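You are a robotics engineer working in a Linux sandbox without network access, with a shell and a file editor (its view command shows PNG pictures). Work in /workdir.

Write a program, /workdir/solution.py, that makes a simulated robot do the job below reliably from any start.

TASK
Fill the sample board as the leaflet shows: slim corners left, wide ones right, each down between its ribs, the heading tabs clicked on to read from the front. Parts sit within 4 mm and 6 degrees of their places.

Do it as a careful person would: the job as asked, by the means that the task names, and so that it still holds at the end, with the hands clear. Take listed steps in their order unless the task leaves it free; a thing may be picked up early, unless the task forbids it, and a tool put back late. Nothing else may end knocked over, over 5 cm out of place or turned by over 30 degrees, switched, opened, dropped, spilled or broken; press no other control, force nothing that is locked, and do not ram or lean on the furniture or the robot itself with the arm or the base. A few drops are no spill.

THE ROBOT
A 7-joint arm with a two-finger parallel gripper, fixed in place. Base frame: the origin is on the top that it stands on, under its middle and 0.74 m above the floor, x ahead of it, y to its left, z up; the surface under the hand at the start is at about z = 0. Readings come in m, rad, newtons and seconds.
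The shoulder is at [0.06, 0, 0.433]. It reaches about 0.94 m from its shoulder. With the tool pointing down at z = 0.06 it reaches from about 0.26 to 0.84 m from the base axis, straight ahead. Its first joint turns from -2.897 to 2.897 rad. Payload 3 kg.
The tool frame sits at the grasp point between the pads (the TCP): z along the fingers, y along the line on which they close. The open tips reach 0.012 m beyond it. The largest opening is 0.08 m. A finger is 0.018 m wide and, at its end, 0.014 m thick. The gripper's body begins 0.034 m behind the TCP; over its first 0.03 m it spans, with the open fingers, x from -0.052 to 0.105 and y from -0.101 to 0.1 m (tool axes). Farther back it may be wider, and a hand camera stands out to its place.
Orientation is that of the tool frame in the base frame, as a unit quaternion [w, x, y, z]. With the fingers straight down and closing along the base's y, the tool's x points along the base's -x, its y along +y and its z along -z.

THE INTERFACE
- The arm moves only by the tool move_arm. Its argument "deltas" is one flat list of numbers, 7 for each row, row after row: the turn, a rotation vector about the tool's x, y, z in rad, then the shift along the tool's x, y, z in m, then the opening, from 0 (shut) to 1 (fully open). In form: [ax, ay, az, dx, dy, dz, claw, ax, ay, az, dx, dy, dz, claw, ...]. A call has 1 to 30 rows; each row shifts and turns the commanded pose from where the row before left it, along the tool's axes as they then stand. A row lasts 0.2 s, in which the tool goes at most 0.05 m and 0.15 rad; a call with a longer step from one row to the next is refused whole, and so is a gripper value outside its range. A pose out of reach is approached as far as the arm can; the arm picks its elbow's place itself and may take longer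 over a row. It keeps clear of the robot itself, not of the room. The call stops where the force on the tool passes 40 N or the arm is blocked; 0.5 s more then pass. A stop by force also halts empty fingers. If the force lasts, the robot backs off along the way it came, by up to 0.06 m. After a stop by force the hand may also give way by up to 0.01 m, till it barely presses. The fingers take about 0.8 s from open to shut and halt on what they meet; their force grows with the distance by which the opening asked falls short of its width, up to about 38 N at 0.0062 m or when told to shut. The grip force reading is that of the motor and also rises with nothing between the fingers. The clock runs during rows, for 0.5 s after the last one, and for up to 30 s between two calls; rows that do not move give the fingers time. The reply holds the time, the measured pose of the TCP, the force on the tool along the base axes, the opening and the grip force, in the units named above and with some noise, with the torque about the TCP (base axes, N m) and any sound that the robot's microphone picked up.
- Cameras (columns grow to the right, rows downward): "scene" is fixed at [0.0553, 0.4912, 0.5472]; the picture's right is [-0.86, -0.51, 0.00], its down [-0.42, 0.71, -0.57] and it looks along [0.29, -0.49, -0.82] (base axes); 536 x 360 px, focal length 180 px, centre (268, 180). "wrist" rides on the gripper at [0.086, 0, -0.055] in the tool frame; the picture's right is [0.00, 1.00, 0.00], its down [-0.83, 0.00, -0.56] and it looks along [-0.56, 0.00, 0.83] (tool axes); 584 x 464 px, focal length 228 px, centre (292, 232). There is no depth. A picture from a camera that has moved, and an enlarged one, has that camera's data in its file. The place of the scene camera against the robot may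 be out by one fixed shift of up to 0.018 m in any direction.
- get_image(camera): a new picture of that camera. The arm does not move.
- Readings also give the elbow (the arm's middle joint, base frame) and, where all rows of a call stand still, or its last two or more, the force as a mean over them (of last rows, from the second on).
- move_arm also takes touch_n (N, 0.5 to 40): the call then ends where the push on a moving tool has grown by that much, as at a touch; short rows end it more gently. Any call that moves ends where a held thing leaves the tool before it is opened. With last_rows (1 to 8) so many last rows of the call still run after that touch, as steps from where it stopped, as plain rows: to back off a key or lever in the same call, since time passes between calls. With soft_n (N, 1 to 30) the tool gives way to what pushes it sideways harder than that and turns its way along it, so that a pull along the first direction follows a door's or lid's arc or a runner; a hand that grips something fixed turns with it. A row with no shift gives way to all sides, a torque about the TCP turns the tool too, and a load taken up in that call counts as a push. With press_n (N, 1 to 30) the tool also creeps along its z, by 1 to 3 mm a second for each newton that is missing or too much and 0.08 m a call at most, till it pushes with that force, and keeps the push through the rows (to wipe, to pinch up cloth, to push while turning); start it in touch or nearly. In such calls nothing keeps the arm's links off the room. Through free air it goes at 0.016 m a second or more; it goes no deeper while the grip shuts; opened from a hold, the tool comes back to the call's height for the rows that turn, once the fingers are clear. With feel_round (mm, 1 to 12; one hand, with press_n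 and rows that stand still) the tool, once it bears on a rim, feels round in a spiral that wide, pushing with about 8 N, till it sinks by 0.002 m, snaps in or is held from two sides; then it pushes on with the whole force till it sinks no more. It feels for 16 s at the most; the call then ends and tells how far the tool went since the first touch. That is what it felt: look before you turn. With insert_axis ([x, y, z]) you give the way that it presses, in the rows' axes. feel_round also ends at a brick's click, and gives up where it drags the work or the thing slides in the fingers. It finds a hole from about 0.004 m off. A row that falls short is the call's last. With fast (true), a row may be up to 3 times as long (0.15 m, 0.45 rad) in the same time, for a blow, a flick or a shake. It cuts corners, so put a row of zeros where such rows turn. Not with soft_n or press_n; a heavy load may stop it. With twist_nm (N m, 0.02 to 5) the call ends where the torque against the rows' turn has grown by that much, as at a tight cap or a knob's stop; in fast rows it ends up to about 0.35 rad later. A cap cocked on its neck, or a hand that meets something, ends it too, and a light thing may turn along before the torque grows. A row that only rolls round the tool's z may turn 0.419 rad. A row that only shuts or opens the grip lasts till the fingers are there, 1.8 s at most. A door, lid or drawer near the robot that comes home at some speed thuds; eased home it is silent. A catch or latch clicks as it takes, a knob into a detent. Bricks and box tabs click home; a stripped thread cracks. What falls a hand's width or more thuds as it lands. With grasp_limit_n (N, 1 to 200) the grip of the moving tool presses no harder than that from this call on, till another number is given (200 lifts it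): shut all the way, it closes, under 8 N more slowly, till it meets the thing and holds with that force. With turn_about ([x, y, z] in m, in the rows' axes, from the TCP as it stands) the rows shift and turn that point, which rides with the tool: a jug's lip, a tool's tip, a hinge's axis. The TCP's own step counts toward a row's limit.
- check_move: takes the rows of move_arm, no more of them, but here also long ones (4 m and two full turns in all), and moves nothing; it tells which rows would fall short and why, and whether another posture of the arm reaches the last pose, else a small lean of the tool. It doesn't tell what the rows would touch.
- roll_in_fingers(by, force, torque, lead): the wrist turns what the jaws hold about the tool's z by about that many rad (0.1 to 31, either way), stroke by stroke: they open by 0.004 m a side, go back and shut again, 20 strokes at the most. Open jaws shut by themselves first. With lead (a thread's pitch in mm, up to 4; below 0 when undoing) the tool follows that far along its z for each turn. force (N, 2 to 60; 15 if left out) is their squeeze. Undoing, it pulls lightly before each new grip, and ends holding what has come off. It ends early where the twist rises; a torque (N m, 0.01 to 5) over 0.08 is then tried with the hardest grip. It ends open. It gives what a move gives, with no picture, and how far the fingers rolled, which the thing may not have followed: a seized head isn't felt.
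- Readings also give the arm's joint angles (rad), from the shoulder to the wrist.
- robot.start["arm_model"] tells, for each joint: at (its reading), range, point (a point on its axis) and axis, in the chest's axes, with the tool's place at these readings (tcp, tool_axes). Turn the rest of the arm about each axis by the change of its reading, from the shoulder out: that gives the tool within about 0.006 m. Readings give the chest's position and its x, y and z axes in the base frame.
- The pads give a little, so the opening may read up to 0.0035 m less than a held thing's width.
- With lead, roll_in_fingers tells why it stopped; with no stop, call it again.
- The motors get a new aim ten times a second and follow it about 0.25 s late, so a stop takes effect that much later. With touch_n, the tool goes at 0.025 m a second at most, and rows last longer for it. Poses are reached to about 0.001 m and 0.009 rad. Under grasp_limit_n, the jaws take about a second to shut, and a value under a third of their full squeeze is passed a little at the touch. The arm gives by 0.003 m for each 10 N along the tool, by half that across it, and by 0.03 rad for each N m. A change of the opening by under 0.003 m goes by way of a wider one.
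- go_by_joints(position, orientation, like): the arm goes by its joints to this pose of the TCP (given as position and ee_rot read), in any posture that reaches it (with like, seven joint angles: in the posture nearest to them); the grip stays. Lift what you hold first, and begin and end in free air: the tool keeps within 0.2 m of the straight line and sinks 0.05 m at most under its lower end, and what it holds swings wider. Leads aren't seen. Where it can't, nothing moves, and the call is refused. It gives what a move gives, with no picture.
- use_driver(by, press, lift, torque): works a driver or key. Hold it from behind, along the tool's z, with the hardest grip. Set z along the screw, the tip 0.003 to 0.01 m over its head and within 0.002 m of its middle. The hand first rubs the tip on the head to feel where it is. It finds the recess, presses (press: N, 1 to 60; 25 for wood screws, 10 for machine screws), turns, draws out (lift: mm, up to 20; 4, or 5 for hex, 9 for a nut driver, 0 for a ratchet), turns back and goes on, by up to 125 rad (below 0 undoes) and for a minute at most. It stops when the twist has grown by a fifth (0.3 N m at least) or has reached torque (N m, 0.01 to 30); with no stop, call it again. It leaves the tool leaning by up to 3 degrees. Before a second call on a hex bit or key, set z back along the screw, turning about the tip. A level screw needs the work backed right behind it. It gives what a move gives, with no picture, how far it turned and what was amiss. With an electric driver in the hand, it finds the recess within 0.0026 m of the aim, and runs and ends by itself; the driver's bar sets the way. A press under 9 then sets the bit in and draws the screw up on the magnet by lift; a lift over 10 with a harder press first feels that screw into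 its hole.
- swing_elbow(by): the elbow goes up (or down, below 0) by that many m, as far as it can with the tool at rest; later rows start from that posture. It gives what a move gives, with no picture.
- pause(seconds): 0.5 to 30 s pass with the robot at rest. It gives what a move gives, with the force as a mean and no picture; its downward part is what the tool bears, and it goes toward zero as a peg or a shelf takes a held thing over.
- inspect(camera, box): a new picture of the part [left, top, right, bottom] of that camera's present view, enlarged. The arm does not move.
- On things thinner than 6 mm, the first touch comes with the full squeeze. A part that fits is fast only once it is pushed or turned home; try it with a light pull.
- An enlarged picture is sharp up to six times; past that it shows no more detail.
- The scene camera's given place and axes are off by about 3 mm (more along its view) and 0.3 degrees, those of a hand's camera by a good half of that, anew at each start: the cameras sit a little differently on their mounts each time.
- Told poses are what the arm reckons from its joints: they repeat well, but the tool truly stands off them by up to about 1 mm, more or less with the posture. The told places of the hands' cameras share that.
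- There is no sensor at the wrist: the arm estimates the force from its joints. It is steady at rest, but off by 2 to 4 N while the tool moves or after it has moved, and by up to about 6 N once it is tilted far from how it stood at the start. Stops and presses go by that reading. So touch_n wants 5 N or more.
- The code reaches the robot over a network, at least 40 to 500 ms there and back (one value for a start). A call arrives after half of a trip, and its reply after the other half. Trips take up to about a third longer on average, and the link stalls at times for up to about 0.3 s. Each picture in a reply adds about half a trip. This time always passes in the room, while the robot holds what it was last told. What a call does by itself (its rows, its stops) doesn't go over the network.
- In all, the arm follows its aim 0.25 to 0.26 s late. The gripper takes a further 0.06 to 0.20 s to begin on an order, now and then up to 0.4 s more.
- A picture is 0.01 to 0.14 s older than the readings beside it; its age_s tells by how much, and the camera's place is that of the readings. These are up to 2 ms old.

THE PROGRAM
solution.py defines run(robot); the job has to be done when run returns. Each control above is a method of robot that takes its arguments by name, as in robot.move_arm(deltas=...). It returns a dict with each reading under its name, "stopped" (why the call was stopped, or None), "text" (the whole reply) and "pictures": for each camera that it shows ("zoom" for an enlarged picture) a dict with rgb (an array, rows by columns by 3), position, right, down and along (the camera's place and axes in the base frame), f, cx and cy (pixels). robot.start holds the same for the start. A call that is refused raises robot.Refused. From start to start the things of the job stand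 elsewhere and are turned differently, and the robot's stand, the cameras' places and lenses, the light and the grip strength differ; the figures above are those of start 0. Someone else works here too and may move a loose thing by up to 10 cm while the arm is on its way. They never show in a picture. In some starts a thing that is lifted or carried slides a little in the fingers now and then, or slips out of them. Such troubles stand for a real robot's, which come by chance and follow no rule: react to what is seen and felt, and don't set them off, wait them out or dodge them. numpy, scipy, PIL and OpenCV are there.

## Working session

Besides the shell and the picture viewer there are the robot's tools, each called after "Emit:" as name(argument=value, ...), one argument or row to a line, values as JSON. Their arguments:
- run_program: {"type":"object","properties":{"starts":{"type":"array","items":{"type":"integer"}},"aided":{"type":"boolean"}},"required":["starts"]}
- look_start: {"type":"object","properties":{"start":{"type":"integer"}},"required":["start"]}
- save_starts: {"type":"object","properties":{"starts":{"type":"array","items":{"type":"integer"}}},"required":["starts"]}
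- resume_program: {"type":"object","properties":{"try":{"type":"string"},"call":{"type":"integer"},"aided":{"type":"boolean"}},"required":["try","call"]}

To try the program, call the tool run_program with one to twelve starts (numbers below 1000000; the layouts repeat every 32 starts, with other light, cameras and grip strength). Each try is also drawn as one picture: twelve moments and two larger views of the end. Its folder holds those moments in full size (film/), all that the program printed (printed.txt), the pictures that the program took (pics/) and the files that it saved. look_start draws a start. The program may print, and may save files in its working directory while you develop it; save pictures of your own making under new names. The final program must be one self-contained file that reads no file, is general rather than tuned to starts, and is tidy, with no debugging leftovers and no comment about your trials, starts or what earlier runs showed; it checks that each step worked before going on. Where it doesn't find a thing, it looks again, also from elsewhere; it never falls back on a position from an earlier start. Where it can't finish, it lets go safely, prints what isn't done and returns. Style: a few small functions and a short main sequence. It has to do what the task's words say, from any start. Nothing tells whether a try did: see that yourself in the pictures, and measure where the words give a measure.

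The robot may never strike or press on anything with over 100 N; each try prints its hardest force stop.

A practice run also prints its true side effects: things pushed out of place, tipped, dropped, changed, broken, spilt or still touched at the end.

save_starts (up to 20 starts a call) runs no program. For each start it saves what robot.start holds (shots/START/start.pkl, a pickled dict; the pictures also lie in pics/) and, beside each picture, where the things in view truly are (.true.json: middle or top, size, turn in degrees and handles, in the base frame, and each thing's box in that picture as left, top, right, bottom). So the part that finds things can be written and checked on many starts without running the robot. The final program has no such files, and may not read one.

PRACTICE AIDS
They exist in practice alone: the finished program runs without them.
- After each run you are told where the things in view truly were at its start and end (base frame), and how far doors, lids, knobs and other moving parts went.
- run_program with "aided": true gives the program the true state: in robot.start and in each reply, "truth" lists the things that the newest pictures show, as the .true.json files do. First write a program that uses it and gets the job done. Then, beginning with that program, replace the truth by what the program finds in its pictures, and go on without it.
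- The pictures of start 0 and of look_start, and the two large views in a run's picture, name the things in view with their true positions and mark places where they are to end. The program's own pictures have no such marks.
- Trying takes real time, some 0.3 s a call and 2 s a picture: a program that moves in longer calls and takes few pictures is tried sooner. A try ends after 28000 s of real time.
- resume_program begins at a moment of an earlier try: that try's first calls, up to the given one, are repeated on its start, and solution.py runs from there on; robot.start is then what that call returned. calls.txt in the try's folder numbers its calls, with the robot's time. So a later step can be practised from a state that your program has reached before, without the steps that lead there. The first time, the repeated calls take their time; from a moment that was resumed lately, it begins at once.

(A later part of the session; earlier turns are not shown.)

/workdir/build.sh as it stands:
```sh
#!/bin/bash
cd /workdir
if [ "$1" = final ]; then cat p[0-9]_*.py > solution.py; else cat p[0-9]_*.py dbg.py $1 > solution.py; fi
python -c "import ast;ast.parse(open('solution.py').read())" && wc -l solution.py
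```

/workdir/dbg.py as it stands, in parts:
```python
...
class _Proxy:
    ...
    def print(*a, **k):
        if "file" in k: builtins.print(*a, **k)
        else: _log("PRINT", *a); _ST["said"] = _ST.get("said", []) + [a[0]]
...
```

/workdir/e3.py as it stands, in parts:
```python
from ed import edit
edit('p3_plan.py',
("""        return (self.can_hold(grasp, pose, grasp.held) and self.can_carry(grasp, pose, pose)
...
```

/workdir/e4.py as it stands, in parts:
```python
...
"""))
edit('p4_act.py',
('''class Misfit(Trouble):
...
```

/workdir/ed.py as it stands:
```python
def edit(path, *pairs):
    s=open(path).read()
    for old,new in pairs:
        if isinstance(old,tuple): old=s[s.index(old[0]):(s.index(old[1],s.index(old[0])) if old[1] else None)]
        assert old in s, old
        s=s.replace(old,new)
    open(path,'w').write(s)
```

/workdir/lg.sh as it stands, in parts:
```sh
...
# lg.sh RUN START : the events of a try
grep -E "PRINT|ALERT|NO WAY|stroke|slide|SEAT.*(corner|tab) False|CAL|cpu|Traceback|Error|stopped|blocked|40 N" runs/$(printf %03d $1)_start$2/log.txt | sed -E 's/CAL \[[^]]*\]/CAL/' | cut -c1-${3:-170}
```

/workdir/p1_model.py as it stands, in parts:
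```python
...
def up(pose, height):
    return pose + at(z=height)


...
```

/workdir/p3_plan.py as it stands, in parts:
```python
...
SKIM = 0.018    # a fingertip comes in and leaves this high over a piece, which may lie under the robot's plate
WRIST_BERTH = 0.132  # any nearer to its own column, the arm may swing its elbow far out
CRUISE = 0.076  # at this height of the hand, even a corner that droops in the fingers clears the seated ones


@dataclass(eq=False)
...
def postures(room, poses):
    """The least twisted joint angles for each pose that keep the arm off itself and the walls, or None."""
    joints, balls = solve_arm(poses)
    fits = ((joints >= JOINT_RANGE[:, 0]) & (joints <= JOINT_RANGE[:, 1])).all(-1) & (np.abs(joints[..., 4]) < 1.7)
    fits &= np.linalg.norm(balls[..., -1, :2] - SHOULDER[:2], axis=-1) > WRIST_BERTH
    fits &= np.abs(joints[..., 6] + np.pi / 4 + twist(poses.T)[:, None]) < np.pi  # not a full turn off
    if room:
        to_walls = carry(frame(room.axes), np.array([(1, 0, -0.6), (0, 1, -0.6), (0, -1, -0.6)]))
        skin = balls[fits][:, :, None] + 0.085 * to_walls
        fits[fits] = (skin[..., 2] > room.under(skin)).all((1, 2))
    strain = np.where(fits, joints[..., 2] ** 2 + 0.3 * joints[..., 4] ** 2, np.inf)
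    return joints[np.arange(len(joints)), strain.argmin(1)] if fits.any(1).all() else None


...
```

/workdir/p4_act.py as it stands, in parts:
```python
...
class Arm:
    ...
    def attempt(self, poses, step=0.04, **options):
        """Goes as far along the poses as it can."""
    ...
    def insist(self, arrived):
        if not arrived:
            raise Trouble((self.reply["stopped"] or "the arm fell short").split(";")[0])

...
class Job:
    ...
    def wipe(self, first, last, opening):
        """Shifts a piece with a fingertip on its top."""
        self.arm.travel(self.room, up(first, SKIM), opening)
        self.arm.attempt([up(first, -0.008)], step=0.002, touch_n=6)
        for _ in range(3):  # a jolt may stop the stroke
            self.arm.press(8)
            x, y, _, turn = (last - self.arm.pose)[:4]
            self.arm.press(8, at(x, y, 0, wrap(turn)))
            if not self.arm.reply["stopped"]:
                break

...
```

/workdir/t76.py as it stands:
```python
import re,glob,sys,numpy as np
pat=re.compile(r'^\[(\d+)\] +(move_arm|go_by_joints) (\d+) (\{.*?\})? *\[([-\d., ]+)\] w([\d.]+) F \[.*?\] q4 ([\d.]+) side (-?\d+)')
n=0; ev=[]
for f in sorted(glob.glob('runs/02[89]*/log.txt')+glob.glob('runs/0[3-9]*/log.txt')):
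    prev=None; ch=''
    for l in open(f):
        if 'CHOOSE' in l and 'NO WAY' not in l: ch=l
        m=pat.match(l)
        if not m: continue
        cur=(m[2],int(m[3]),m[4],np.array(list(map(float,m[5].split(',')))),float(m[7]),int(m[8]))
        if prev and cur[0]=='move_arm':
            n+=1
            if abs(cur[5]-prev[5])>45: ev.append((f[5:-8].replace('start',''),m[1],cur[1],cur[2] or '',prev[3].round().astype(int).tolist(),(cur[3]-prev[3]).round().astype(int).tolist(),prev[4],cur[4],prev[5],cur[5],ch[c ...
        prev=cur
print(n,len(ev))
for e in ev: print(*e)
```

```bash
cd /workdir && python3 - <<'EOF'
from ed import edit
edit('p3_plan.py',("WRIST_BERTH = 0.132  # any nearer to its own column, the arm may swing its elbow far out\n",""),
("seated ones\n","seated ones\nBERTH = 0.14    # with its wrist much nearer to its own column, the arm would swing its elbow far out\n"),
("> WRIST_BERTH","> BERTH"))
edit('p4_act.py',("""        self.arm.attempt([up(first, -0.008)], step=0.002, touch_n=6)
""","""        self.arm.attempt([first], step=0.002, touch_n=6)
        self.arm.insist(self.arm.pose[2] - first[2] < 0.012)
"""))
EOF
sed -n 1,8p p3_plan.py; ./build.sh; (timeout 400 python3 t59.py 901 200 > /tmp/n0 & timeout 400 python3 t59.py 902 200 > /tmp/n1; wait); python3 - <<'EOF'
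import json
for a,b in (('m0','n0'),('m1','n1')):
    A=[json.loads(l) for l in open('/tmp/'+a)]; B=[json.loads(l) for l in open('/tmp/'+b)]
    print(len(B),[(x[0],x[1],x[4],y[4]) for x,y in zip(A,B) if x[4]!=y[4]])
EOF
```

```text
# ---------------------------------------------------------------- planning

SLIDE_OPENING, TOPPLE_OPENING, TOW_OPENING = 0.024, 0.052, PEG_SPAN + 0.015
SKIM = 0.018    # a fingertip comes in and leaves this high over a piece, which may lie under the robot's plate
CRUISE = 0.076  # at this height of the hand, even a corner that droops in the fingers clears the seated ones
BERTH = 0.14    # with its wrist much nearer to its own column, the arm would swing its elbow far out


1400 solution.py
197 [(11, 11, ['lift'], ['lift', 'lift'])]
197 [(15, 11, ['lift', 'lift'], ['lift'])]
```

Emit:
run_program(
  starts=[1037,1033,1043,1047],
  aided=true,
)

```text
start 1037: the program ran to its end; ended at 1157 s after 870 calls; force stops 0; side effects: none; picture: runs/053_start1037/film.png
truly, at the start (base frame, m): sample board middle [0.303, 0.242, 0.011], turned -91.0 degrees; slim black corner sample middle [0.223, -0.014, 0.009], turned -95.0 degrees; slim white corner sample middle [0.373, 0.486, 0.009], turned -92.0 degrees; slim gold corner sample middle [0.335, -0.16, 0.009], turned -111.0 degrees; slim brown corner sample middle [0.278, 0.607, 0.009], turned -66.0 degrees; slim red corner sample middle [0.443, 0.483, 0.009], turned -87.0 degrees; medium black corner sample middle [0.228, -0.148, 0.009], turned -81.0 degrees; medium white corner sample middle [0.279, 0.483, 0.009], turned -98.0 degrees; medium gold corner sample middle [0.441, 0.607, 0.009], turned -90.0 degrees; medium brown corner sample middle [0.441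, -0.016, 0.009], turned -89.0 degrees; medium red corner sample middle [0.371, -0.013, 0.009], turned -94.0 degrees; wide black corner sample middle [0.443, -0.174, 0.009], turned -88.0 degrees; wide white corner sample middle [0.369, 0.608, 0.009], turned -92.0 degrees; wide gold corner sample middle [0.509, -0.017, 0.009], turned -87.0 degrees; wide brown corner sample middle [0.533, 0.651, 0.009], turned -108.0 degrees; wide red corner sample middle [0.522, 0.497, 0.009], turned -91.0 degrees
truly, at the end (base frame, m): sample board middle [0.303, 0.242, 0.011], turned -91.0 degrees; slim black corner sample middle [0.392, 0.348, 0.023], turned -91.0 degrees; slim white corner sample middle [0.341, 0.349, 0.023], turned -91.0 degrees; slim gold corner sample middle [0.29, 0.349, 0.023], turned -91.0 degrees; slim brown corner sample middle [0.239, 0.351, 0.023], turned -91.0 degrees; slim red corner sample middle [0.189, 0.352, 0.023], turned -91.0 degrees; medium black corner sample middle [0.388, 0.24, 0.023], turned -92.0 degrees; medium white corner sample middle [0.337, 0.241, 0.023], turned -91.0 degrees; medium gold corner sample middle [0.287, 0.242, 0.023], turned -92.0 degrees; medium brown corner sample middle [0.235, 0.243, 0.023], turned -91.0 degrees; medium red corner sample middle [0.184, 0.244, 0.023], turned -91.0 degrees; wide black corner sample middle [0.384, 0.132, 0.023], turned -92.0 degrees; wide white corner sample middle [0.333, 0.133, 0.023], turned -91.0 degrees; wide gold corner sample middle [0.282, 0.133, 0.023], turned -92.0 degrees; wide brown corner sample middle [0.231, 0.135, 0.023], turned -91.0 degrees; wide red corner sample middle [0.18, 0.136, 0.023], turned -91.0 degrees
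4 prints; last: The board is filled.

start 1033: the program ran to its end; ended at 786 s after 598 calls; force stops 0; side effects: none; picture: runs/053_start1033/film.png
truly, at the start (base frame, m): sample board middle [0.302, 0.249, 0.011], turned -89.0 degrees; slim black corner sample middle [0.286, -0.003, 0.009], turned -85.0 degrees; slim white corner sample middle [0.356, 0.493, 0.009], turned -91.0 degrees; slim gold corner sample middle [0.345, -0.161, 0.009], turned -92.0 degrees; slim brown corner sample middle [0.235, 0.616, 0.009], turned -103.0 degrees; slim red corner sample middle [0.442, 0.483, 0.009], turned -87.0 degrees; medium black corner sample middle [0.214, -0.129, 0.009], turned -75.0 degrees; medium white corner sample middle [0.214, 0.499, 0.009], turned -84.0 degrees; medium gold corner sample middle [0.441, 0.607, 0.009], turned -90.0 degrees; medium brown corner sample middle [0.441, -0.016, 0.009], turned -89.0 degrees; medium red corner sample middle [0.371, -0.013, 0.009], turned -94.0 degrees; wide black corner sample middle [0.447, -0.128, 0.009], turned -88.0 degrees; wide white corner sample middle [0.369, 0.608, 0.009], turned -92.0 degrees; wide gold corner sample middle [0.509, -0.017, 0.009], turned -87.0 degrees; wide brown corner sample middle [0.523, 0.63, 0.009], turned -81.0 degrees; wide red corner sample middle [0.525, 0.506, 0.009], turned -98.0 degrees
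truly, at the end (base frame, m): sample board middle [0.302, 0.247, 0.011], turned -90.0 degrees; slim black corner sample middle [0.388, 0.356, 0.023], turned -90.0 degrees; slim white corner sample middle [0.337, 0.356, 0.023], turned -90.0 degrees; slim gold corner sample middle [0.286, 0.356, 0.023], turned -89.0 degrees; slim brown corner sample middle [0.235, 0.355, 0.023], turned -90.0 degrees; slim red corner sample middle [0.185, 0.355, 0.023], turned -89.0 degrees; medium black corner sample middle [0.387, 0.247, 0.023], turned -90.0 degrees; medium white corner sample middle [0.336, 0.247, 0.023], turned -90.0 degrees; medium gold corner sample middle [0.285, 0.247, 0.023], turned -90.0 degrees; medium brown corner sample middle [0.235, 0.247, 0.023], turned -90.0 degrees; medium red corner sample middle [0.184, 0.247, 0.023], turned -89.0 degrees; wide black corner sample middle [0.386, 0.14, 0.023], turned -90.0 degrees; wide white corner sample middle [0.335, 0.139, 0.023], turned -90.0 degrees; wide gold corner sample middle [0.284, 0.139, 0.023], turned -90.0 degrees; wide brown corner sample middle [0.234, 0.14, 0.023], turned -90.0 degrees; wide red corner sample middle [0.181, 0.139, 0.023], turned -90.0 degrees
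1 prints; last: The board is filled.

start 1043: the program ran to its end; ended at 1042 s after 741 calls; force stops 0; side effects: none; picture: runs/053_start1043/film.png
truly, at the start (base frame, m): sample board middle [0.309, 0.238, 0.011], turned -87.0 degrees; slim black corner sample middle [0.211, -0.03, 0.009], turned -60.0 degrees; slim white corner sample middle [0.356, 0.485, 0.009], turned -96.0 degrees; slim gold corner sample middle [0.333, -0.166, 0.009], turned -80.0 degrees; slim brown corner sample middle [0.229, 0.624, 0.009], turned -75.0 degrees; slim red corner sample middle [0.443, 0.483, 0.009], turned -87.0 degrees; medium white corner sample middle [0.234, 0.484, 0.009], turned -76.0 degrees; medium gold corner sample middle [0.441, 0.607, 0.009], turned -90.0 degrees; medium brown corner sample middle [0.441, -0.016, 0.009], turned -89.0 degrees; medium red corner sample middle [0.371, -0.013, 0.009], turned -94.0 degrees; wide black corner sample middle [0.447, -0.151, 0.009], turned -86.0 degrees; wide white corner sample middle [0.369, 0.608, 0.009], turned -92.0 degrees; wide gold corner sample middle [0.51, -0.026, 0.009], turned -86.0 degrees; wide brown corner sample middle [0.522, 0.639, 0.009], turned -82.0 degrees; wide red corner sample middle [0.509, 0.484, 0.009], turned -89.0 degrees; green heading tab middle [0.518, -0.138, 0.007], turned -105.0 degrees
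truly, at the end (base frame, m): sample board middle [0.309, 0.239, 0.011], turned -86.0 degrees; slim black corner sample middle [0.388, 0.352, 0.023], turned -86.0 degrees; slim white corner sample middle [0.338, 0.35, 0.023], turned -86.0 degrees; slim gold corner sample middle [0.287, 0.346, 0.023], turned -86.0 degrees; slim brown corner sample middle [0.236, 0.343, 0.023], turned -86.0 degrees; slim red corner sample middle [0.185, 0.339, 0.023], turned -86.0 degrees; medium black corner sample middle [0.394, 0.244, 0.023], turned -86.0 degrees; medium white corner sample middle [0.343, 0.241, 0.023], turned -86.0 degrees; medium gold corner sample middle [0.292, 0.238, 0.023], turned -85.0 degrees; medium brown corner sample middle [0.242, 0.235, 0.023], turned -86.0 degrees; medium red corner sample middle [0.19, 0.232, 0.023], turned -86.0 degrees; wide black corner sample middle [0.399, 0.137, 0.023], turned -86.0 degrees; wide white corner sample middle [0.348, 0.133, 0.023], turned -86.0 degrees; wide gold corner sample middle [0.297, 0.13, 0.023], turned -86.0 degrees; wide brown corner sample middle [0.247, 0.128, 0.023], turned -86.0 degrees; wide red corner sample middle [0.196, 0.124, 0.023], turned -86.0 degrees
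2 prints; last: The board is filled.

start 1047: the program ran to its end; ended at 946 s after 671 calls; force stops 0; side effects: none; picture: runs/053_start1047/film.png
truly, at the start (base frame, m): sample board middle [0.298, 0.241, 0.011], turned -88.0 degrees; slim black corner sample middle [0.198, 0.001, 0.009], turned -81.0 degrees; slim white corner sample middle [0.362, 0.485, 0.009], turned -88.0 degrees; slim gold corner sample middle [0.353, -0.178, 0.009], turned -96.0 degrees; slim brown corner sample middle [0.286, 0.615, 0.009], turned -67.0 degrees; slim red corner sample middle [0.442, 0.483, 0.009], turned -87.0 degrees; medium black corner sample middle [0.249, -0.162, 0.009], turned -119.0 degrees; medium white corner sample middle [0.278, 0.484, 0.009], turned -82.0 degrees; medium gold corner sample middle [0.445, 0.641, 0.009], turned -85.0 degrees; medium brown corner sample middle [0.441, -0.016, 0.009], turned -89.0 degrees; medium red corner sample middle [0.371, -0.013, 0.009], turned -94.0 degrees; wide black corner sample middle [0.45, -0.156, 0.009], turned -91.0 degrees; wide white corner sample middle [0.369, 0.608, 0.009], turned -92.0 degrees; wide gold corner sample middle [0.519, -0.035, 0.009], turned -77.0 degrees; wide brown corner sample middle [0.532, 0.645, 0.009], turned -81.0 degrees; wide red corner sample middle [0.509, 0.484, 0.009], turned -89.0 degrees
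truly, at the end (base frame, m): sample board middle [0.298, 0.24, 0.011], turned -88.0 degrees; slim black corner sample middle [0.381, 0.351, 0.023], turned -88.0 degrees; slim white corner sample middle [0.33, 0.35, 0.023], turned -87.0 degrees; slim gold corner sample middle [0.279, 0.348, 0.023], turned -87.0 degrees; slim brown corner sample middle [0.228, 0.347, 0.023], turned -88.0 degrees; slim red corner sample middle [0.177, 0.345, 0.023], turned -88.0 degrees; medium black corner sample middle [0.382, 0.243, 0.023], turned -88.0 degrees; medium white corner sample middle [0.331, 0.241, 0.023], turned -88.0 degrees; medium gold corner sample middle [0.28, 0.239, 0.023], turned -89.0 degrees; medium brown corner sample middle [0.23, 0.239, 0.023], turned -88.0 degrees; medium red corner sample middle [0.179, 0.237, 0.023], turned -88.0 degrees; wide black corner sample middle [0.384, 0.135, 0.023], turned -88.0 degrees; wide white corner sample middle [0.333, 0.133, 0.023], turned -88.0 degrees; wide gold corner sample middle [0.283, 0.133, 0.023], turned -88.0 degrees; wide brown corner sample middle [0.232, 0.13, 0.023], turned -88.0 degrees; wide red corner sample middle [0.18, 0.129, 0.023], turned -87.0 degrees
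1 prints; last: The board is filled.
```

```bash
cd /workdir; for s in 1037 1033 1043 1047; do echo "== $s"; grep -E "ALERT|PRINT|REFUSED|CHOOSE stroke|SEAT wide red|limit at" runs/053_start$s/log.txt | sed -E 's/ +/ /g; s/ corner//' | cut -c1-150; done; python3 t76.py | grep -E "^053|^[0-9]+ [0-9]+$" | cut -c1-150
```

```text
== 1037
[184] PRINT Trying again: stopped in row 3: the held thing left the tool.
[332] CHOOSE stroke medium black at (324.5 -101.0 0.0 133.3°) NO WAY
[332] CHOOSE stroke medium black at (324.5 -101.0 0.0 133.3°) NO WAY
[332] CHOOSE stroke medium black at (324.5 -101.0 0.0 133.3°) NO WAY
[332] CHOOSE stroke medium black at (324.5 -101.0 0.0 133.3°) NO WAY
[332] CHOOSE stroke medium black at (324.5 -101.0 0.0 133.3°) NO WAY
[332] CHOOSE stroke medium black at (324.5 -101.0 0.0 133.3°) NO WAY
[332] CHOOSE stroke medium black at (324.5 -101.0 0.0 133.3°) NO WAY
[332] CHOOSE stroke medium black at (324.5 -101.0 0.0 133.3°) NO WAY
[332] CHOOSE stroke medium black at (324.5 -101.0 0.0 133.3°) NO WAY
[332] CHOOSE stroke medium black at (324.5 -101.0 0.0 133.3°) NO WAY
[394] CHOOSE stroke wide red at (212.1 135.1 14.0 133.9°) (192.9 135.4 45.1 -1.1° 17° 0°) (192.9 135.4 45.1 -1.1° 17° 0°) 0.0
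[405] SEAT wide red True (0.3 0.5 0.1 -0.2°) False
[497] PRINT Trying again: the held thing left the tool.
[635] PRINT Trying again: the medium tab is not where it was.
[686] CHOOSE stroke medium tab at (708.8 504.8 0.0 -61.2°) NO WAY
[686] CHOOSE stroke medium tab at (708.8 504.8 0.0 -61.2°) NO WAY
[686] CHOOSE stroke medium tab at (708.8 504.8 0.0 -61.2°) NO WAY
[686] CHOOSE stroke medium tab at (708.8 504.8 0.0 -61.2°) NO WAY
[686] CHOOSE stroke medium tab at (708.8 504.8 0.0 -61.2°) NO WAY
[686] CHOOSE stroke medium tab at (708.8 504.8 0.0 -61.2°) NO WAY
[686] CHOOSE stroke medium tab at (708.8 504.8 0.0 -61.2°) NO WAY
[686] CHOOSE stroke medium tab at (708.8 504.8 0.0 -61.2°) NO WAY
[686] CHOOSE stroke medium tab at (708.8 504.8 0.0 -61.2°) NO WAY
[686] CHOOSE stroke medium tab at (708.8 504.8 0.0 -61.2°) (667.6 568.5 27.9 -143.7° 32° 0°) (587.6 568.5 27.9 -143.7° 32° 0°) 0.08
[870] PRINT The board is filled.
== 1033
[333] CHOOSE stroke wide red at (212.6 139.1 14.0 135.8°) (193.4 138.8 45.1 0.8° 17° 0°) (193.4 138.8 45.1 0.8° 17° 0°) 0.0
[344] SEAT wide red True (-0.1 -0.1 -0.1 0.0°) False
[598] PRINT The board is filled.
== 1043
[252] PRINT Trying again: the medium black is not where it was.
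[389] CHOOSE stroke wide red at (225.8 125.4 14.0 138.2°) (206.7 125.0 45.1 -4.3° 17° -0°) (206.7 125.0 45.1 -4.3° 17° -0°) 0.0
[400] SEAT wide red True (0.6 -0.4 -0.0 0.0°) False
[588] CHOOSE stroke wide tab at (691.7 -15.2 0.0 -83.3°) (654.5 -72.5 27.7 126.7° 26° 0°) (574.5 -72.6 27.7 126.7° 26° 0°) 0.08
[741] PRINT The board is filled.
== 1047
[126] CHOOSE stroke slim black at (224.7 5.0 0.0 143.5°) (213.1 3.3 31.8 8.5° 46° 0°) (293.0 5.7 31.8 8.5° 46° 0°) 0.0
[365] CHOOSE stroke wide red at (211.1 129.1 14.0 137.2°) (195.5 128.5 45.9 2.2° 32° 0°) (195.5 128.5 45.9 2.2° 32° 0°) 0.0
[376] SEAT wide red True (-0.0 -0.5 0.2 0.0°) False
[671] PRINT The board is filled.
11381 18
053_1033 244 2 {'touch_n': 8} [212, -115, 59] [0, 1, -42] 2.88 2.78 5 72 medium black corner up
053_1033 246 3  [211, -114, 17] [0, 0, 42] 2.78 2.85 73 -12 medium black corner up
053_1043 397 10 {'touch_n': 6} [207, 126, 64] [-1, -2, -19] 2.85 2.81 -138 -77 stroke wide red corner
053_1043 401 2  [207, 125, 45] [-1, 0, 21] 2.81 2.87 -78 -142 stroke wide red corner
```

```bash
cd /workdir && ./build.sh final && awk 'length>120{print "long line " FNR}' solution.py; cp solution.py old/final_3.py && md5sum solution.py; python3 fin2.py 49 1001 1044 1079 1026 1037
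```

```text
1320 solution.py
2e1b7fbd02de8035d6c87f45ed6775d2  solution.py
1001 leaflet 1 mm, board 2 mm, tabs 0.4mm/1.4° 0.6mm/-0.9° 1.7mm/-0.3° | The board is filled. 
1044 leaflet 1 mm, board 1 mm, tabs 1.3mm/0.0° 1.6mm/-0.9° 1.8mm/0.0° | The board is filled. 
1079 leaflet 1 mm, board 1 mm, tabs 0.6mm/-0.6° 0.8mm/0.3° 1.8mm/0.3° | The board is filled. 
1026 leaflet 2 mm, board 1 mm, tabs 1.0mm/-1.4° 0.8mm/-0.3° 2.2mm/0.6° | The board is filled. 
1037 leaflet 1 mm, board 1 mm, tabs 0.6mm/-0.6° 0.7mm/0.0° 1.8mm/-0.3° | the held thing left the tool. The board is filled. 
```

Emit:
run_program(
  starts=[3021,3012,3025,3016,3018],
)

```text
start 3021: the program ran to its end; ended at 860 s after 644 calls; force stops 0; side effects: none; picture: runs/054_start3021/film.png
truly, at the start (base frame, m): sample board middle [0.303, 0.242, 0.011], turned -91.0 degrees; slim black corner sample middle [0.223, -0.014, 0.009], turned -95.0 degrees; slim white corner sample middle [0.373, 0.486, 0.009], turned -92.0 degrees; slim gold corner sample middle [0.335, -0.16, 0.009], turned -111.0 degrees; slim brown corner sample middle [0.278, 0.607, 0.009], turned -66.0 degrees; slim red corner sample middle [0.443, 0.483, 0.009], turned -87.0 degrees; medium white corner sample middle [0.279, 0.483, 0.009], turned -98.0 degrees; medium gold corner sample middle [0.441, 0.607, 0.009], turned -90.0 degrees; medium brown corner sample middle [0.441, -0.016, 0.009], turned -89.0 degrees; medium red corner sample middle [0.371, -0.013, 0.009], turned -94.0 degrees; wide black corner sample middle [0.443, -0.174, 0.009], turned -88.0 degrees; wide white corner sample middle [0.369, 0.608, 0.009], turned -92.0 degrees; wide gold corner sample middle [0.509, -0.017, 0.009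], turned -87.0 degrees; wide brown corner sample middle [0.533, 0.651, 0.009], turned -108.0 degrees; wide red corner sample middle [0.522, 0.497, 0.009], turned -91.0 degrees; green heading tab middle [0.64, -0.102, 0.007], turned -80.0 degrees
truly, at the end (base frame, m): sample board middle [0.302, 0.242, 0.011], turned -91.0 degrees; slim black corner sample middle [0.391, 0.348, 0.023], turned -91.0 degrees; slim white corner sample middle [0.34, 0.349, 0.023], turned -91.0 degrees; slim gold corner sample middle [0.289, 0.351, 0.023], turned -90.0 degrees; slim brown corner sample middle [0.239, 0.352, 0.023], turned -91.0 degrees; slim red corner sample middle [0.188, 0.352, 0.023], turned -91.0 degrees; medium black corner sample middle [0.387, 0.241, 0.023], turned -91.0 degrees; medium white corner sample middle [0.337, 0.242, 0.023], turned -91.0 degrees; medium gold corner sample middle [0.285, 0.242, 0.023], turned -91.0 degrees; medium brown corner sample middle [0.234, 0.243, 0.023], turned -91.0 degrees; medium red corner sample middle [0.184, 0.244, 0.023], turned -91.0 degrees; wide black corner sample middle [0.384, 0.133, 0.023], turned -92.0 degrees; wide white corner sample middle [0.332, 0.133, 0.023], turned -92.0 degrees; wide gold corner sample middle [0.282, 0.134, 0.023], turned -91.0 degrees; wide brown corner sample middle [0.23, 0.136, 0.023], turned -90.0 degrees; wide red corner sample middle [0.179, 0.136, 0.023], turned -91.0 degrees
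Trying again: the wide black corner is not where it was.
The board is filled.

start 3012: the program ran to its end; ended at 1111 s after 688 calls; force stops 0; side effects: none; picture: runs/054_start3012/film.png
truly, at the start (base frame, m): sample board middle [0.308, 0.232, 0.011], turned -90.0 degrees; slim black corner sample middle [0.295, -0.041, 0.009], turned -92.0 degrees; slim white corner sample middle [0.364, 0.479, 0.009], turned -96.0 degrees; slim gold corner sample middle [0.344, -0.186, 0.009], turned -74.0 degrees; slim brown corner sample middle [0.176, 0.493, 0.009], turned -104.0 degrees; slim red corner sample middle [0.442, 0.483, 0.009], turned -87.0 degrees; medium black corner sample middle [0.224, -0.161, 0.009], turned -97.0 degrees; medium white corner sample middle [0.272, 0.472, 0.009], turned -94.0 degrees; medium gold corner sample middle [0.473, 0.621, 0.009], turned -97.0 degrees; medium brown corner sample middle [0.441, -0.016, 0.009], turned -89.0 degrees; medium red corner sample middle [0.371, -0.013, 0.009], turned -94.0 degrees; wide black corner sample middle [0.457, -0.164, 0.009], turned -82.0 degrees; wide white corner sample middle [0.369, 0.608, 0.009], turned -92.0 degrees; wide gold corner sample middle [0.513, -0.038, 0.009], turned -87.0 degrees; wide brown corner sample middle [0.562, 0.63, 0.009], turned -81.0 degrees; wide red corner sample middle [0.524, 0.505, 0.009], turned -94.0 degrees
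truly, at the end (base frame, m): sample board middle [0.307, 0.232, 0.011], turned -90.0 degrees; slim black corner sample middle [0.394, 0.34, 0.023], turned -89.0 degrees; slim white corner sample middle [0.343, 0.34, 0.023], turned -90.0 degrees; slim gold corner sample middle [0.291, 0.34, 0.023], turned -90.0 degrees; slim brown corner sample middle [0.24, 0.34, 0.023], turned -90.0 degrees; slim red corner sample middle [0.189, 0.34, 0.023], turned -90.0 degrees; medium black corner sample middle [0.391, 0.232, 0.023], turned -90.0 degrees; medium white corner sample middle [0.341, 0.232, 0.023], turned -89.0 degrees; medium gold corner sample middle [0.29, 0.232, 0.023], turned -89.0 degrees; medium brown corner sample middle [0.239, 0.232, 0.023], turned -89.0 degrees; medium red corner sample middle [0.188, 0.231, 0.023], turned -90.0 degrees; wide black corner sample middle [0.389, 0.124, 0.023], turned -90.0 degrees; wide white corner sample middle [0.339, 0.124, 0.023], turned -90.0 degrees; wide gold corner sample middle [0.288, 0.124, 0.023], turned -90.0 degrees; wide brown corner sample middle [0.237, 0.124, 0.023], turned -90.0 degrees; wide red corner sample middle [0.186, 0.124, 0.023], turned -90.0 degrees
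Trying again: the wide black corner is not where it was.
The board is filled.

start 3025: the program ran to its end; ended at 1283 s after 847 calls; force stops 0; side effects: none; picture: runs/054_start3025/film.png
truly, at the start (base frame, m): sample board middle [0.302, 0.231, 0.011], turned -90.0 degrees; slim black corner sample middle [0.296, -0.02, 0.009], turned -93.0 degrees; slim white corner sample middle [0.362, 0.487, 0.009], turned -86.0 degrees; slim gold corner sample middle [0.377, -0.149, 0.009], turned -95.0 degrees; slim brown corner sample middle [0.21, 0.6, 0.009], turned -83.0 degrees; slim red corner sample middle [0.443, 0.471, 0.009], turned -89.0 degrees; medium black corner sample middle [0.218, -0.055, 0.009], turned -86.0 degrees; medium white corner sample middle [0.23, 0.458, 0.009], turned -9.0 degrees; medium gold corner sample middle [0.449, 0.643, 0.009], turned -86.0 degrees; medium brown corner sample middle [0.441, -0.016, 0.009], turned -89.0 degrees; medium red corner sample middle [0.371, -0.013, 0.009], turned -94.0 degrees; wide black corner sample middle [0.461, -0.179, 0.009], turned -86.0 degrees; wide white corner sample middle [0.369, 0.608, 0.009], turned -92.0 degrees; wide gold corner sample middle [0.509, -0.034, 0.009], turned -88.0 degrees; wide brown corner sample middle [0.548, 0.638, 0.009], turned -87.0 degrees; wide red corner sample middle [0.509, 0.484, 0.009], turned -89.0 degrees
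truly, at the end (base frame, m): sample board middle [0.302, 0.23, 0.011], turned -90.0 degrees; slim black corner sample middle [0.39, 0.338, 0.023], turned -91.0 degrees; slim white corner sample middle [0.339, 0.338, 0.023], turned -91.0 degrees; slim gold corner sample middle [0.288, 0.339, 0.023], turned -91.0 degrees; slim brown corner sample middle [0.237, 0.339, 0.023], turned -90.0 degrees; slim red corner sample middle [0.185, 0.339, 0.023], turned -91.0 degrees; medium black corner sample middle [0.387, 0.229, 0.023], turned -90.0 degrees; medium white corner sample middle [0.336, 0.229, 0.023], turned -91.0 degrees; medium gold corner sample middle [0.285, 0.229, 0.023], turned -91.0 degrees; medium brown corner sample middle [0.235, 0.231, 0.023], turned -91.0 degrees; medium red corner sample middle [0.184, 0.231, 0.023], turned -90.0 degrees; wide black corner sample middle [0.385, 0.121, 0.023], turned -90.0 degrees; wide white corner sample middle [0.334, 0.122, 0.023], turned -91.0 degrees; wide gold corner sample middle [0.284, 0.122, 0.023], turned -91.0 degrees; wide brown corner sample middle [0.233, 0.123, 0.023], turned -90.0 degrees; wide red corner sample middle [0.18, 0.123, 0.023], turned -91.0 degrees
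Trying again: the held thing left the tool.
Trying again: stopped in row 2: the force on the tool changed by as much as was asked.
Trying again: stopped in row 3: the held thing left the tool.
The board is filled.

start 3016: the program ran to its end; ended at 923 s after 636 calls; force stops 1, the hardest at 40 N; side effects: none; picture: runs/054_start3016/film.png
truly, at the start (base frame, m): sample board middle [0.354, 0.296, 0.011], turned -91.0 degrees; slim black corner sample middle [0.296, 0.012, 0.009], turned -87.0 degrees; slim white corner sample middle [0.373, 0.536, 0.009], turned -92.0 degrees; slim brown corner sample middle [0.199, 0.675, 0.009], turned -60.0 degrees; slim red corner sample middle [0.441, 0.536, 0.009], turned -89.0 degrees; medium black corner sample middle [0.194, -0.001, 0.009], turned -121.0 degrees; medium white corner sample middle [0.187, 0.544, 0.009], turned -60.0 degrees; medium gold corner sample middle [0.441, 0.657, 0.009], turned -90.0 degrees; medium brown corner sample middle [0.441, 0.034, 0.009], turned -89.0 degrees; medium red corner sample middle [0.371, 0.037, 0.009], turned -94.0 degrees; wide black corner sample middle [0.441, -0.106, 0.009], turned -88.0 degrees; wide white corner sample middle [0.369, 0.658, 0.009], turned -92.0 degrees; wide gold corner sample middle [0.509, 0.033, 0.009], turned -87.0 degrees; wide brown corner sample middle [0.53, 0.69, 0.009], turned -107.0 degrees; wide red corner sample middle [0.509, 0.534, 0.009], turned -89.0 degrees; green heading tab middle [0.527, -0.118, 0.007], turned -98.0 degrees
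truly, at the end (base frame, m): sample board middle [0.354, 0.295, 0.011], turned -91.0 degrees; slim black corner sample middle [0.443, 0.4, 0.023], turned -92.0 degrees; slim white corner sample middle [0.393, 0.403, 0.023], turned -91.0 degrees; slim gold corner sample middle [0.341, 0.404, 0.023], turned -92.0 degrees; slim brown corner sample middle [0.29, 0.405, 0.023], turned -91.0 degrees; slim red corner sample middle [0.239, 0.407, 0.023], turned -91.0 degrees; medium black corner sample middle [0.439, 0.293, 0.023], turned -92.0 degrees; medium white corner sample middle [0.388, 0.295, 0.023], turned -92.0 degrees; medium gold corner sample middle [0.337, 0.296, 0.023], turned -91.0 degrees; medium brown corner sample middle [0.286, 0.298, 0.023], turned -92.0 degrees; medium red corner sample middle [0.236, 0.298, 0.023], turned -91.0 degrees; wide black corner sample middle [0.434, 0.185, 0.023], turned -92.0 degrees; wide white corner sample middle [0.383, 0.187, 0.023], turned -91.0 degrees; wide gold corner sample middle [0.333, 0.187, 0.023], turned -91.0 degrees; wide brown corner sample middle [0.281, 0.19, 0.023], turned -92.0 degrees; wide red corner sample middle [0.231, 0.191, 0.023], turned -91.0 degrees
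Trying again: stopped in row 3: the held thing left the tool.
The board is filled.

start 3018: the program ran to its end; ended at 911 s after 708 calls; force stops 0; side effects: none; picture: runs/054_start3018/film.png
truly, at the start (base frame, m): sample board middle [0.272, 0.28, 0.011], turned -86.0 degrees; slim black corner sample middle [0.229, 0.032, 0.009], turned -93.0 degrees; slim white corner sample middle [0.315, 0.53, 0.009], turned -93.0 degrees; slim gold corner sample middle [0.292, -0.113, 0.009], turned -93.0 degrees; slim brown corner sample middle [0.169, 0.688, 0.009], turned -102.0 degrees; slim red corner sample middle [0.393, 0.54, 0.009], turned -93.0 degrees; medium black corner sample middle [0.212, -0.084, 0.009], turned -86.0 degrees; medium white corner sample middle [0.214, 0.532, 0.009], turned 174.0 degrees; medium gold corner sample middle [0.391, 0.657, 0.009], turned -90.0 degrees; medium brown corner sample middle [0.391, 0.034, 0.009], turned -89.0 degrees; medium red corner sample middle [0.321, 0.037, 0.009], turned -94.0 degrees; wide black corner sample middle [0.397, -0.09, 0.009], turned -86.0 degrees; wide white corner sample middle [0.319, 0.658, 0.009], turned -92.0 degrees; wide gold corner sample middle [0.459, 0.033, 0.009], turned -87.0 degrees; wide brown corner sample middle [0.47, 0.693, 0.009], turned -94.0 degrees; wide red corner sample middle [0.459, 0.534, 0.009], turned -89.0 degrees
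truly, at the end (base frame, m): sample board middle [0.272, 0.28, 0.011], turned -86.0 degrees; slim black corner sample middle [0.35, 0.395, 0.023], turned -86.0 degrees; slim white corner sample middle [0.3, 0.391, 0.023], turned -86.0 degrees; slim gold corner sample middle [0.248, 0.386, 0.023], turned -86.0 degrees; slim brown corner sample middle [0.198, 0.382, 0.023], turned -86.0 degrees; slim red corner sample middle [0.147, 0.38, 0.023], turned -85.0 degrees; medium black corner sample middle [0.356, 0.286, 0.023], turned -86.0 degrees; medium white corner sample middle [0.306, 0.283, 0.023], turned -86.0 degrees; medium gold corner sample middle [0.255, 0.279, 0.023], turned -85.0 degrees; medium brown corner sample middle [0.204, 0.276, 0.023], turned -86.0 degrees; medium red corner sample middle [0.154, 0.272, 0.023], turned -85.0 degrees; wide black corner sample middle [0.363, 0.179, 0.023], turned -85.0 degrees; wide white corner sample middle [0.312, 0.175, 0.023], turned -85.0 degrees; wide gold corner sample middle [0.262, 0.171, 0.023], turned -85.0 degrees; wide brown corner sample middle [0.21, 0.167, 0.023], turned -85.0 degrees; wide red corner sample middle [0.159, 0.163, 0.023], turned -86.0 degrees
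The board is filled.
```

```bash
cd /workdir && python3 fin2.py 54 3021 3012 3025 3016 3018 | cut -c1-110; md5sum solution.py
```

```text
3021 leaflet 1 mm, board 1 mm, tabs 1.3mm/0.3° 0.7mm/-0.3° 1.8mm/-1.1° | the wide black corner is not where it
3012 leaflet 2 mm, board 1 mm, tabs 1.1mm/0.0° 1.3mm/-0.9° 1.8mm/0.0° | the wide black corner is not where it 
3025 leaflet 3 mm, board 1 mm, tabs 0.7mm/-0.3° 0.8mm/0.3° 1.6mm/0.0° | the held thing left the tool. stopped 
3016 leaflet 2 mm, board 0 mm, tabs 1.1mm/0.0° 1.1mm/0.9° 1.5mm/0.6° | stopped in row 3: the held thing left t
3018 leaflet 1 mm, board 0 mm, tabs 0.9mm/-0.9° 0.7mm/0.3° 1.6mm/0.3° | The board is filled. 
2e1b7fbd02de8035d6c87f45ed6775d2  solution.py
```

View /workdir/v/a.png

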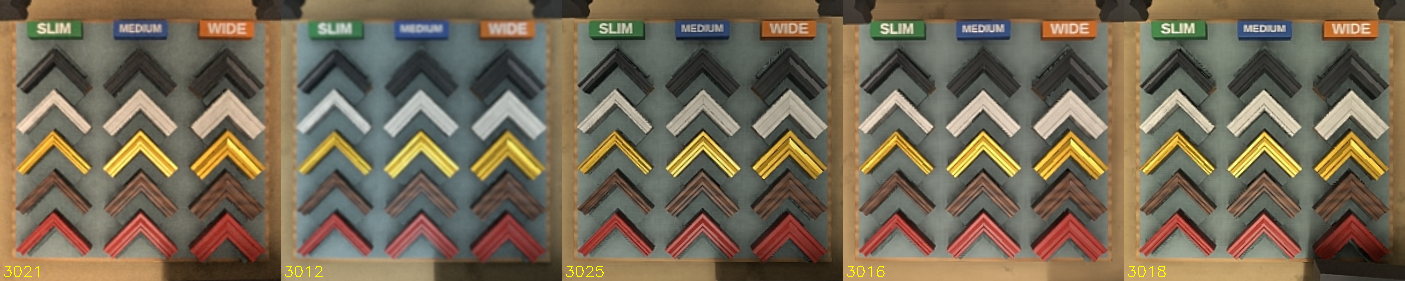

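Emit:
run_program(
  starts=[4027,4030,4021,4007,4020],
)

```text
start 4027: the program ran to its end; ended at 52 s after 41 calls; force stops 0; side effects: none; picture: runs/055_start4027/film.png
truly, at the start (base frame, m): sample board middle [0.27, 0.283, 0.011], turned -90.0 degrees; slim black corner sample middle [0.201, 0.024, 0.009], turned -99.0 degrees; slim white corner sample middle [0.278, 0.525, 0.009], turned -101.0 degrees; slim gold corner sample middle [0.317, -0.11, 0.009], turned -90.0 degrees; slim brown corner sample middle [0.193, 0.668, 0.009], turned -95.0 degrees; slim red corner sample middle [0.38, 0.525, 0.009], turned -82.0 degrees; medium black corner sample middle [0.234, -0.121, 0.009], turned -103.0 degrees; medium white corner sample middle [0.193, 0.521, 0.009], turned -89.0 degrees; medium gold corner sample middle [0.391, 0.657, 0.009], turned -90.0 degrees; medium brown corner sample middle [0.391, 0.034, 0.009], turned -89.0 degrees; medium red corner sample middle [0.321, 0.028, 0.009], turned -92.0 degrees; wide black corner sample middle [0.398, -0.11, 0.009], turned -83.0 degrees; wide white corner sample middle [0.319, 0.658, 0.009], turned -92.0 degrees; wide gold corner sample middle [0.459, 0.033, 0.009], turned -87.0 degrees; wide brown corner sample middle [0.467, 0.674, 0.009], turned -102.0 degrees; wide red corner sample middle [0.459, 0.534, 0.009], turned -89.0 degrees
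truly, at the end (base frame, m): sample board middle [0.27, 0.283, 0.011], turned -90.0 degrees; slim black corner sample middle [0.201, 0.024, 0.009], turned -99.0 degrees; slim white corner sample middle [0.278, 0.525, 0.009], turned -101.0 degrees; slim gold corner sample middle [0.317, -0.11, 0.009], turned -90.0 degrees; slim brown corner sample middle [0.193, 0.668, 0.009], turned -95.0 degrees; slim red corner sample middle [0.38, 0.525, 0.009], turned -82.0 degrees; medium black corner sample middle [0.234, -0.121, 0.009], turned -103.0 degrees; medium white corner sample middle [0.193, 0.521, 0.009], turned -89.0 degrees; medium gold corner sample middle [0.391, 0.657, 0.009], turned -90.0 degrees; medium brown corner sample middle [0.391, 0.034, 0.009], turned -89.0 degrees; medium red corner sample middle [0.321, 0.028, 0.009], turned -92.0 degrees; wide black corner sample middle [0.398, -0.11, 0.009], turned -83.0 degrees; wide white corner sample middle [0.319, 0.658, 0.009], turned -92.0 degrees; wide gold corner sample middle [0.459, 0.033, 0.009], turned -87.0 degrees; wide brown corner sample middle [0.467, 0.674, 0.009], turned -102.0 degrees; wide red corner sample middle [0.459, 0.534, 0.009], turned -89.0 degrees
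Stopped: the arm was blocked (forearm on something outside).
Not done: slim red corner, slim brown corner, slim gold corner, slim white corner, slim black corner, medium red corner, medium brown corner, medium gold corner, medium white corner, medium black corner, wide red corner, wide brown corner, wide gold corner, wide white corner, wide black corner, slim tab, medium tab, wide tab

start 4030: the program ran to its end; ended at 998 s after 713 calls; force stops 0; side effects: none; picture: runs/055_start4030/film.png
truly, at the start (base frame, m): sample board middle [0.288, 0.238, 0.011], turned -92.0 degrees; slim black corner sample middle [0.209, -0.017, 0.009], turned -119.0 degrees; slim white corner sample middle [0.352, 0.49, 0.009], turned -83.0 degrees; slim gold corner sample middle [0.361, -0.17, 0.009], turned -103.0 degrees; slim brown corner sample middle [0.27, 0.629, 0.009], turned -64.0 degrees; slim red corner sample middle [0.429, 0.475, 0.009], turned -91.0 degrees; medium black corner sample middle [0.245, -0.167, 0.009], turned -50.0 degrees; medium white corner sample middle [0.262, 0.478, 0.009], turned -102.0 degrees; medium gold corner sample middle [0.441, 0.607, 0.009], turned -90.0 degrees; medium brown corner sample middle [0.441, -0.016, 0.009], turned -89.0 degrees; medium red corner sample middle [0.371, -0.013, 0.009], turned -94.0 degrees; wide black corner sample middle [0.439, -0.137, 0.009], turned -90.0 degrees; wide white corner sample middle [0.369, 0.608, 0.009], turned -92.0 degrees; wide gold corner sample middle [0.521, -0.054, 0.009], turned -93.0 degrees; wide brown corner sample middle [0.524, 0.619, 0.009], turned -95.0 degrees; wide red corner sample middle [0.521, 0.491, 0.009], turned -90.0 degrees
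truly, at the end (base frame, m): sample board middle [0.288, 0.238, 0.011], turned -92.0 degrees; slim black corner sample middle [0.377, 0.344, 0.023], turned -92.0 degrees; slim white corner sample middle [0.327, 0.345, 0.023], turned -91.0 degrees; slim gold corner sample middle [0.276, 0.347, 0.023], turned -91.0 degrees; slim brown corner sample middle [0.225, 0.349, 0.023], turned -92.0 degrees; slim red corner sample middle [0.174, 0.35, 0.023], turned -91.0 degrees; medium black corner sample middle [0.372, 0.236, 0.023], turned -92.0 degrees; medium white corner sample middle [0.321, 0.237, 0.023], turned -92.0 degrees; medium gold corner sample middle [0.27, 0.239, 0.023], turned -91.0 degrees; medium brown corner sample middle [0.219, 0.24, 0.023], turned -92.0 degrees; medium red corner sample middle [0.169, 0.242, 0.023], turned -91.0 degrees; wide black corner sample middle [0.367, 0.128, 0.023], turned -91.0 degrees; wide white corner sample middle [0.317, 0.13, 0.023], turned -91.0 degrees; wide gold corner sample middle [0.266, 0.131, 0.023], turned -91.0 degrees; wide brown corner sample middle [0.215, 0.133, 0.023], turned -92.0 degrees; wide red corner sample middle [0.163, 0.134, 0.023], turned -92.0 degrees
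Trying again: the medium red corner has slid in the fingers.
The board is filled.

start 4021: the program ran to its end; ended at 840 s after 644 calls; force stops 0; side effects: none; picture: runs/055_start4021/film.png
truly, at the start (base frame, m): sample board middle [0.308, 0.288, 0.011], turned -95.0 degrees; slim white corner sample middle [0.372, 0.536, 0.009], turned -92.0 degrees; slim brown corner sample middle [0.218, 0.655, 0.009], turned -53.0 degrees; slim red corner sample middle [0.442, 0.533, 0.009], turned -87.0 degrees; medium black corner sample middle [0.204, -0.01, 0.009], turned -75.0 degrees; medium white corner sample middle [0.301, 0.535, 0.009], turned -91.0 degrees; medium gold corner sample middle [0.451, 0.65, 0.009], turned -89.0 degrees; medium brown corner sample middle [0.441, 0.034, 0.009], turned -89.0 degrees; medium red corner sample middle [0.371, 0.037, 0.009], turned -94.0 degrees; wide black corner sample middle [0.439, -0.087, 0.009], turned -90.0 degrees; wide white corner sample middle [0.369, 0.658, 0.009], turned -92.0 degrees; wide gold corner sample middle [0.518, 0.037, 0.009], turned -85.0 degrees; wide brown corner sample middle [0.529, 0.671, 0.009], turned -90.0 degrees; wide red corner sample middle [0.509, 0.534, 0.009], turned -89.0 degrees; green heading tab middle [0.574, -0.133, 0.007], turned 85.0 degrees; blue heading tab middle [0.611, 0.613, 0.007], turned -86.0 degrees
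truly, at the end (base frame, m): sample board middle [0.308, 0.287, 0.011], turned -95.0 degrees; slim black corner sample middle [0.404, 0.387, 0.023], turned -95.0 degrees; slim white corner sample middle [0.353, 0.391, 0.023], turned -96.0 degrees; slim gold corner sample middle [0.304, 0.396, 0.023], turned -96.0 degrees; slim brown corner sample middle [0.253, 0.401, 0.023], turned -96.0 degrees; slim red corner sample middle [0.201, 0.405, 0.023], turned -95.0 degrees; medium black corner sample middle [0.392, 0.279, 0.023], turned -95.0 degrees; medium white corner sample middle [0.343, 0.284, 0.023], turned -96.0 degrees; medium gold corner sample middle [0.292, 0.289, 0.023], turned -95.0 degrees; medium brown corner sample middle [0.241, 0.293, 0.023], turned -95.0 degrees; medium red corner sample middle [0.19, 0.298, 0.023], turned -95.0 degrees; wide black corner sample middle [0.38, 0.172, 0.023], turned -96.0 degrees; wide white corner sample middle [0.33, 0.176, 0.023], turned -96.0 degrees; wide gold corner sample middle [0.279, 0.181, 0.023], turned -96.0 degrees; wide brown corner sample middle [0.229, 0.186, 0.023], turned -96.0 degrees; wide red corner sample middle [0.178, 0.192, 0.023], turned -95.0 degrees
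The board is filled.

start 4007: the program ran to its end; ended at 1098 s after 770 calls; force stops 0; side effects: none; picture: runs/055_start4007/film.png
truly, at the start (base frame, m): sample board middle [0.344, 0.332, 0.011], turned -91.0 degrees; slim black corner sample middle [0.298, 0.095, 0.009], turned -90.0 degrees; slim white corner sample middle [0.356, 0.581, 0.009], turned -107.0 degrees; slim gold corner sample middle [0.268, -0.081, 0.009], turned -60.0 degrees; slim brown corner sample middle [0.278, 0.704, 0.009], turned -68.0 degrees; slim red corner sample middle [0.442, 0.583, 0.009], turned -87.0 degrees; medium black corner sample middle [0.184, 0.092, 0.009], turned -96.0 degrees; medium white corner sample middle [0.244, 0.585, 0.009], turned -88.0 degrees; medium gold corner sample middle [0.441, 0.707, 0.009], turned -90.0 degrees; medium brown corner sample middle [0.441, 0.084, 0.009], turned -89.0 degrees; medium red corner sample middle [0.371, 0.087, 0.009], turned -94.0 degrees; wide black corner sample middle [0.453, -0.057, 0.009], turned -99.0 degrees; wide white corner sample middle [0.369, 0.708, 0.009], turned -92.0 degrees; wide gold corner sample middle [0.509, 0.083, 0.009], turned -87.0 degrees; wide brown corner sample middle [0.52, 0.699, 0.009], turned -83.0 degrees; wide red corner sample middle [0.509, 0.584, 0.009], turned -89.0 degrees
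truly, at the end (base frame, m): sample board middle [0.344, 0.332, 0.011], turned -91.0 degrees; slim black corner sample middle [0.431, 0.438, 0.023], turned -91.0 degrees; slim white corner sample middle [0.38, 0.439, 0.023], turned -91.0 degrees; slim gold corner sample middle [0.329, 0.44, 0.023], turned -91.0 degrees; slim brown corner sample middle [0.279, 0.441, 0.023], turned -91.0 degrees; slim red corner sample middle [0.228, 0.442, 0.023], turned -91.0 degrees; medium black corner sample middle [0.428, 0.33, 0.023], turned -91.0 degrees; medium white corner sample middle [0.377, 0.331, 0.023], turned -91.0 degrees; medium gold corner sample middle [0.326, 0.332, 0.023], turned -91.0 degrees; medium brown corner sample middle [0.276, 0.333, 0.023], turned -91.0 degrees; medium red corner sample middle [0.224, 0.333, 0.023], turned -91.0 degrees; wide black corner sample middle [0.425, 0.222, 0.023], turned -91.0 degrees; wide white corner sample middle [0.374, 0.222, 0.023], turned -91.0 degrees; wide gold corner sample middle [0.323, 0.223, 0.023], turned -91.0 degrees; wide brown corner sample middle [0.272, 0.224, 0.023], turned -90.0 degrees; wide red corner sample middle [0.221, 0.225, 0.023], turned -91.0 degrees
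The board is filled.

start 4020: the program ran to its end; ended at 1018 s after 717 calls; force stops 0; side effects: none; picture: runs/055_start4020/film.png
truly, at the start (base frame, m): sample board middle [0.324, 0.137, 0.011], turned -89.0 degrees; slim black corner sample middle [0.269, -0.128, 0.009], turned -84.0 degrees; slim white corner sample middle [0.358, 0.376, 0.009], turned -98.0 degrees; slim gold corner sample middle [0.338, -0.277, 0.009], turned -90.0 degrees; slim brown corner sample middle [0.284, 0.536, 0.009], turned -103.0 degrees; slim red corner sample middle [0.442, 0.383, 0.009], turned -87.0 degrees; medium black corner sample middle [0.251, -0.271, 0.009], turned -79.0 degrees; medium white corner sample middle [0.227, 0.381, 0.009], turned -93.0 degrees; medium gold corner sample middle [0.452, 0.494, 0.009], turned -91.0 degrees; medium brown corner sample middle [0.441, -0.116, 0.009], turned -89.0 degrees; medium red corner sample middle [0.371, -0.113, 0.009], turned -94.0 degrees; wide black corner sample middle [0.446, -0.255, 0.009], turned -85.0 degrees; wide white corner sample middle [0.369, 0.508, 0.009], turned -92.0 degrees; wide gold corner sample middle [0.517, -0.139, 0.009], turned -93.0 degrees; wide brown corner sample middle [0.552, 0.51, 0.009], turned -125.0 degrees; wide red corner sample middle [0.509, 0.384, 0.009], turned -89.0 degrees
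truly, at the end (base frame, m): sample board middle [0.324, 0.137, 0.011], turned -89.0 degrees; slim black corner sample middle [0.408, 0.247, 0.023], turned -88.0 degrees; slim white corner sample middle [0.357, 0.246, 0.023], turned -88.0 degrees; slim gold corner sample middle [0.307, 0.245, 0.023], turned -89.0 degrees; slim brown corner sample middle [0.256, 0.244, 0.023], turned -88.0 degrees; slim red corner sample middle [0.204, 0.243, 0.023], turned -89.0 degrees; medium black corner sample middle [0.408, 0.139, 0.023], turned -88.0 degrees; medium white corner sample middle [0.357, 0.138, 0.023], turned -88.0 degrees; medium gold corner sample middle [0.307, 0.137, 0.023], turned -88.0 degrees; medium brown corner sample middle [0.255, 0.136, 0.023], turned -89.0 degrees; medium red corner sample middle [0.205, 0.135, 0.023], turned -88.0 degrees; wide black corner sample middle [0.409, 0.031, 0.023], turned -89.0 degrees; wide white corner sample middle [0.358, 0.03, 0.023], turned -88.0 degrees; wide gold corner sample middle [0.307, 0.03, 0.023], turned -88.0 degrees; wide brown corner sample middle [0.256, 0.028, 0.023], turned -88.0 degrees; wide red corner sample middle [0.205, 0.026, 0.023], turned -89.0 degrees
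Trying again: the slim brown corner has slid in the fingers.
Trying again: the slim black corner has slid in the fingers.
The board is filled.
```

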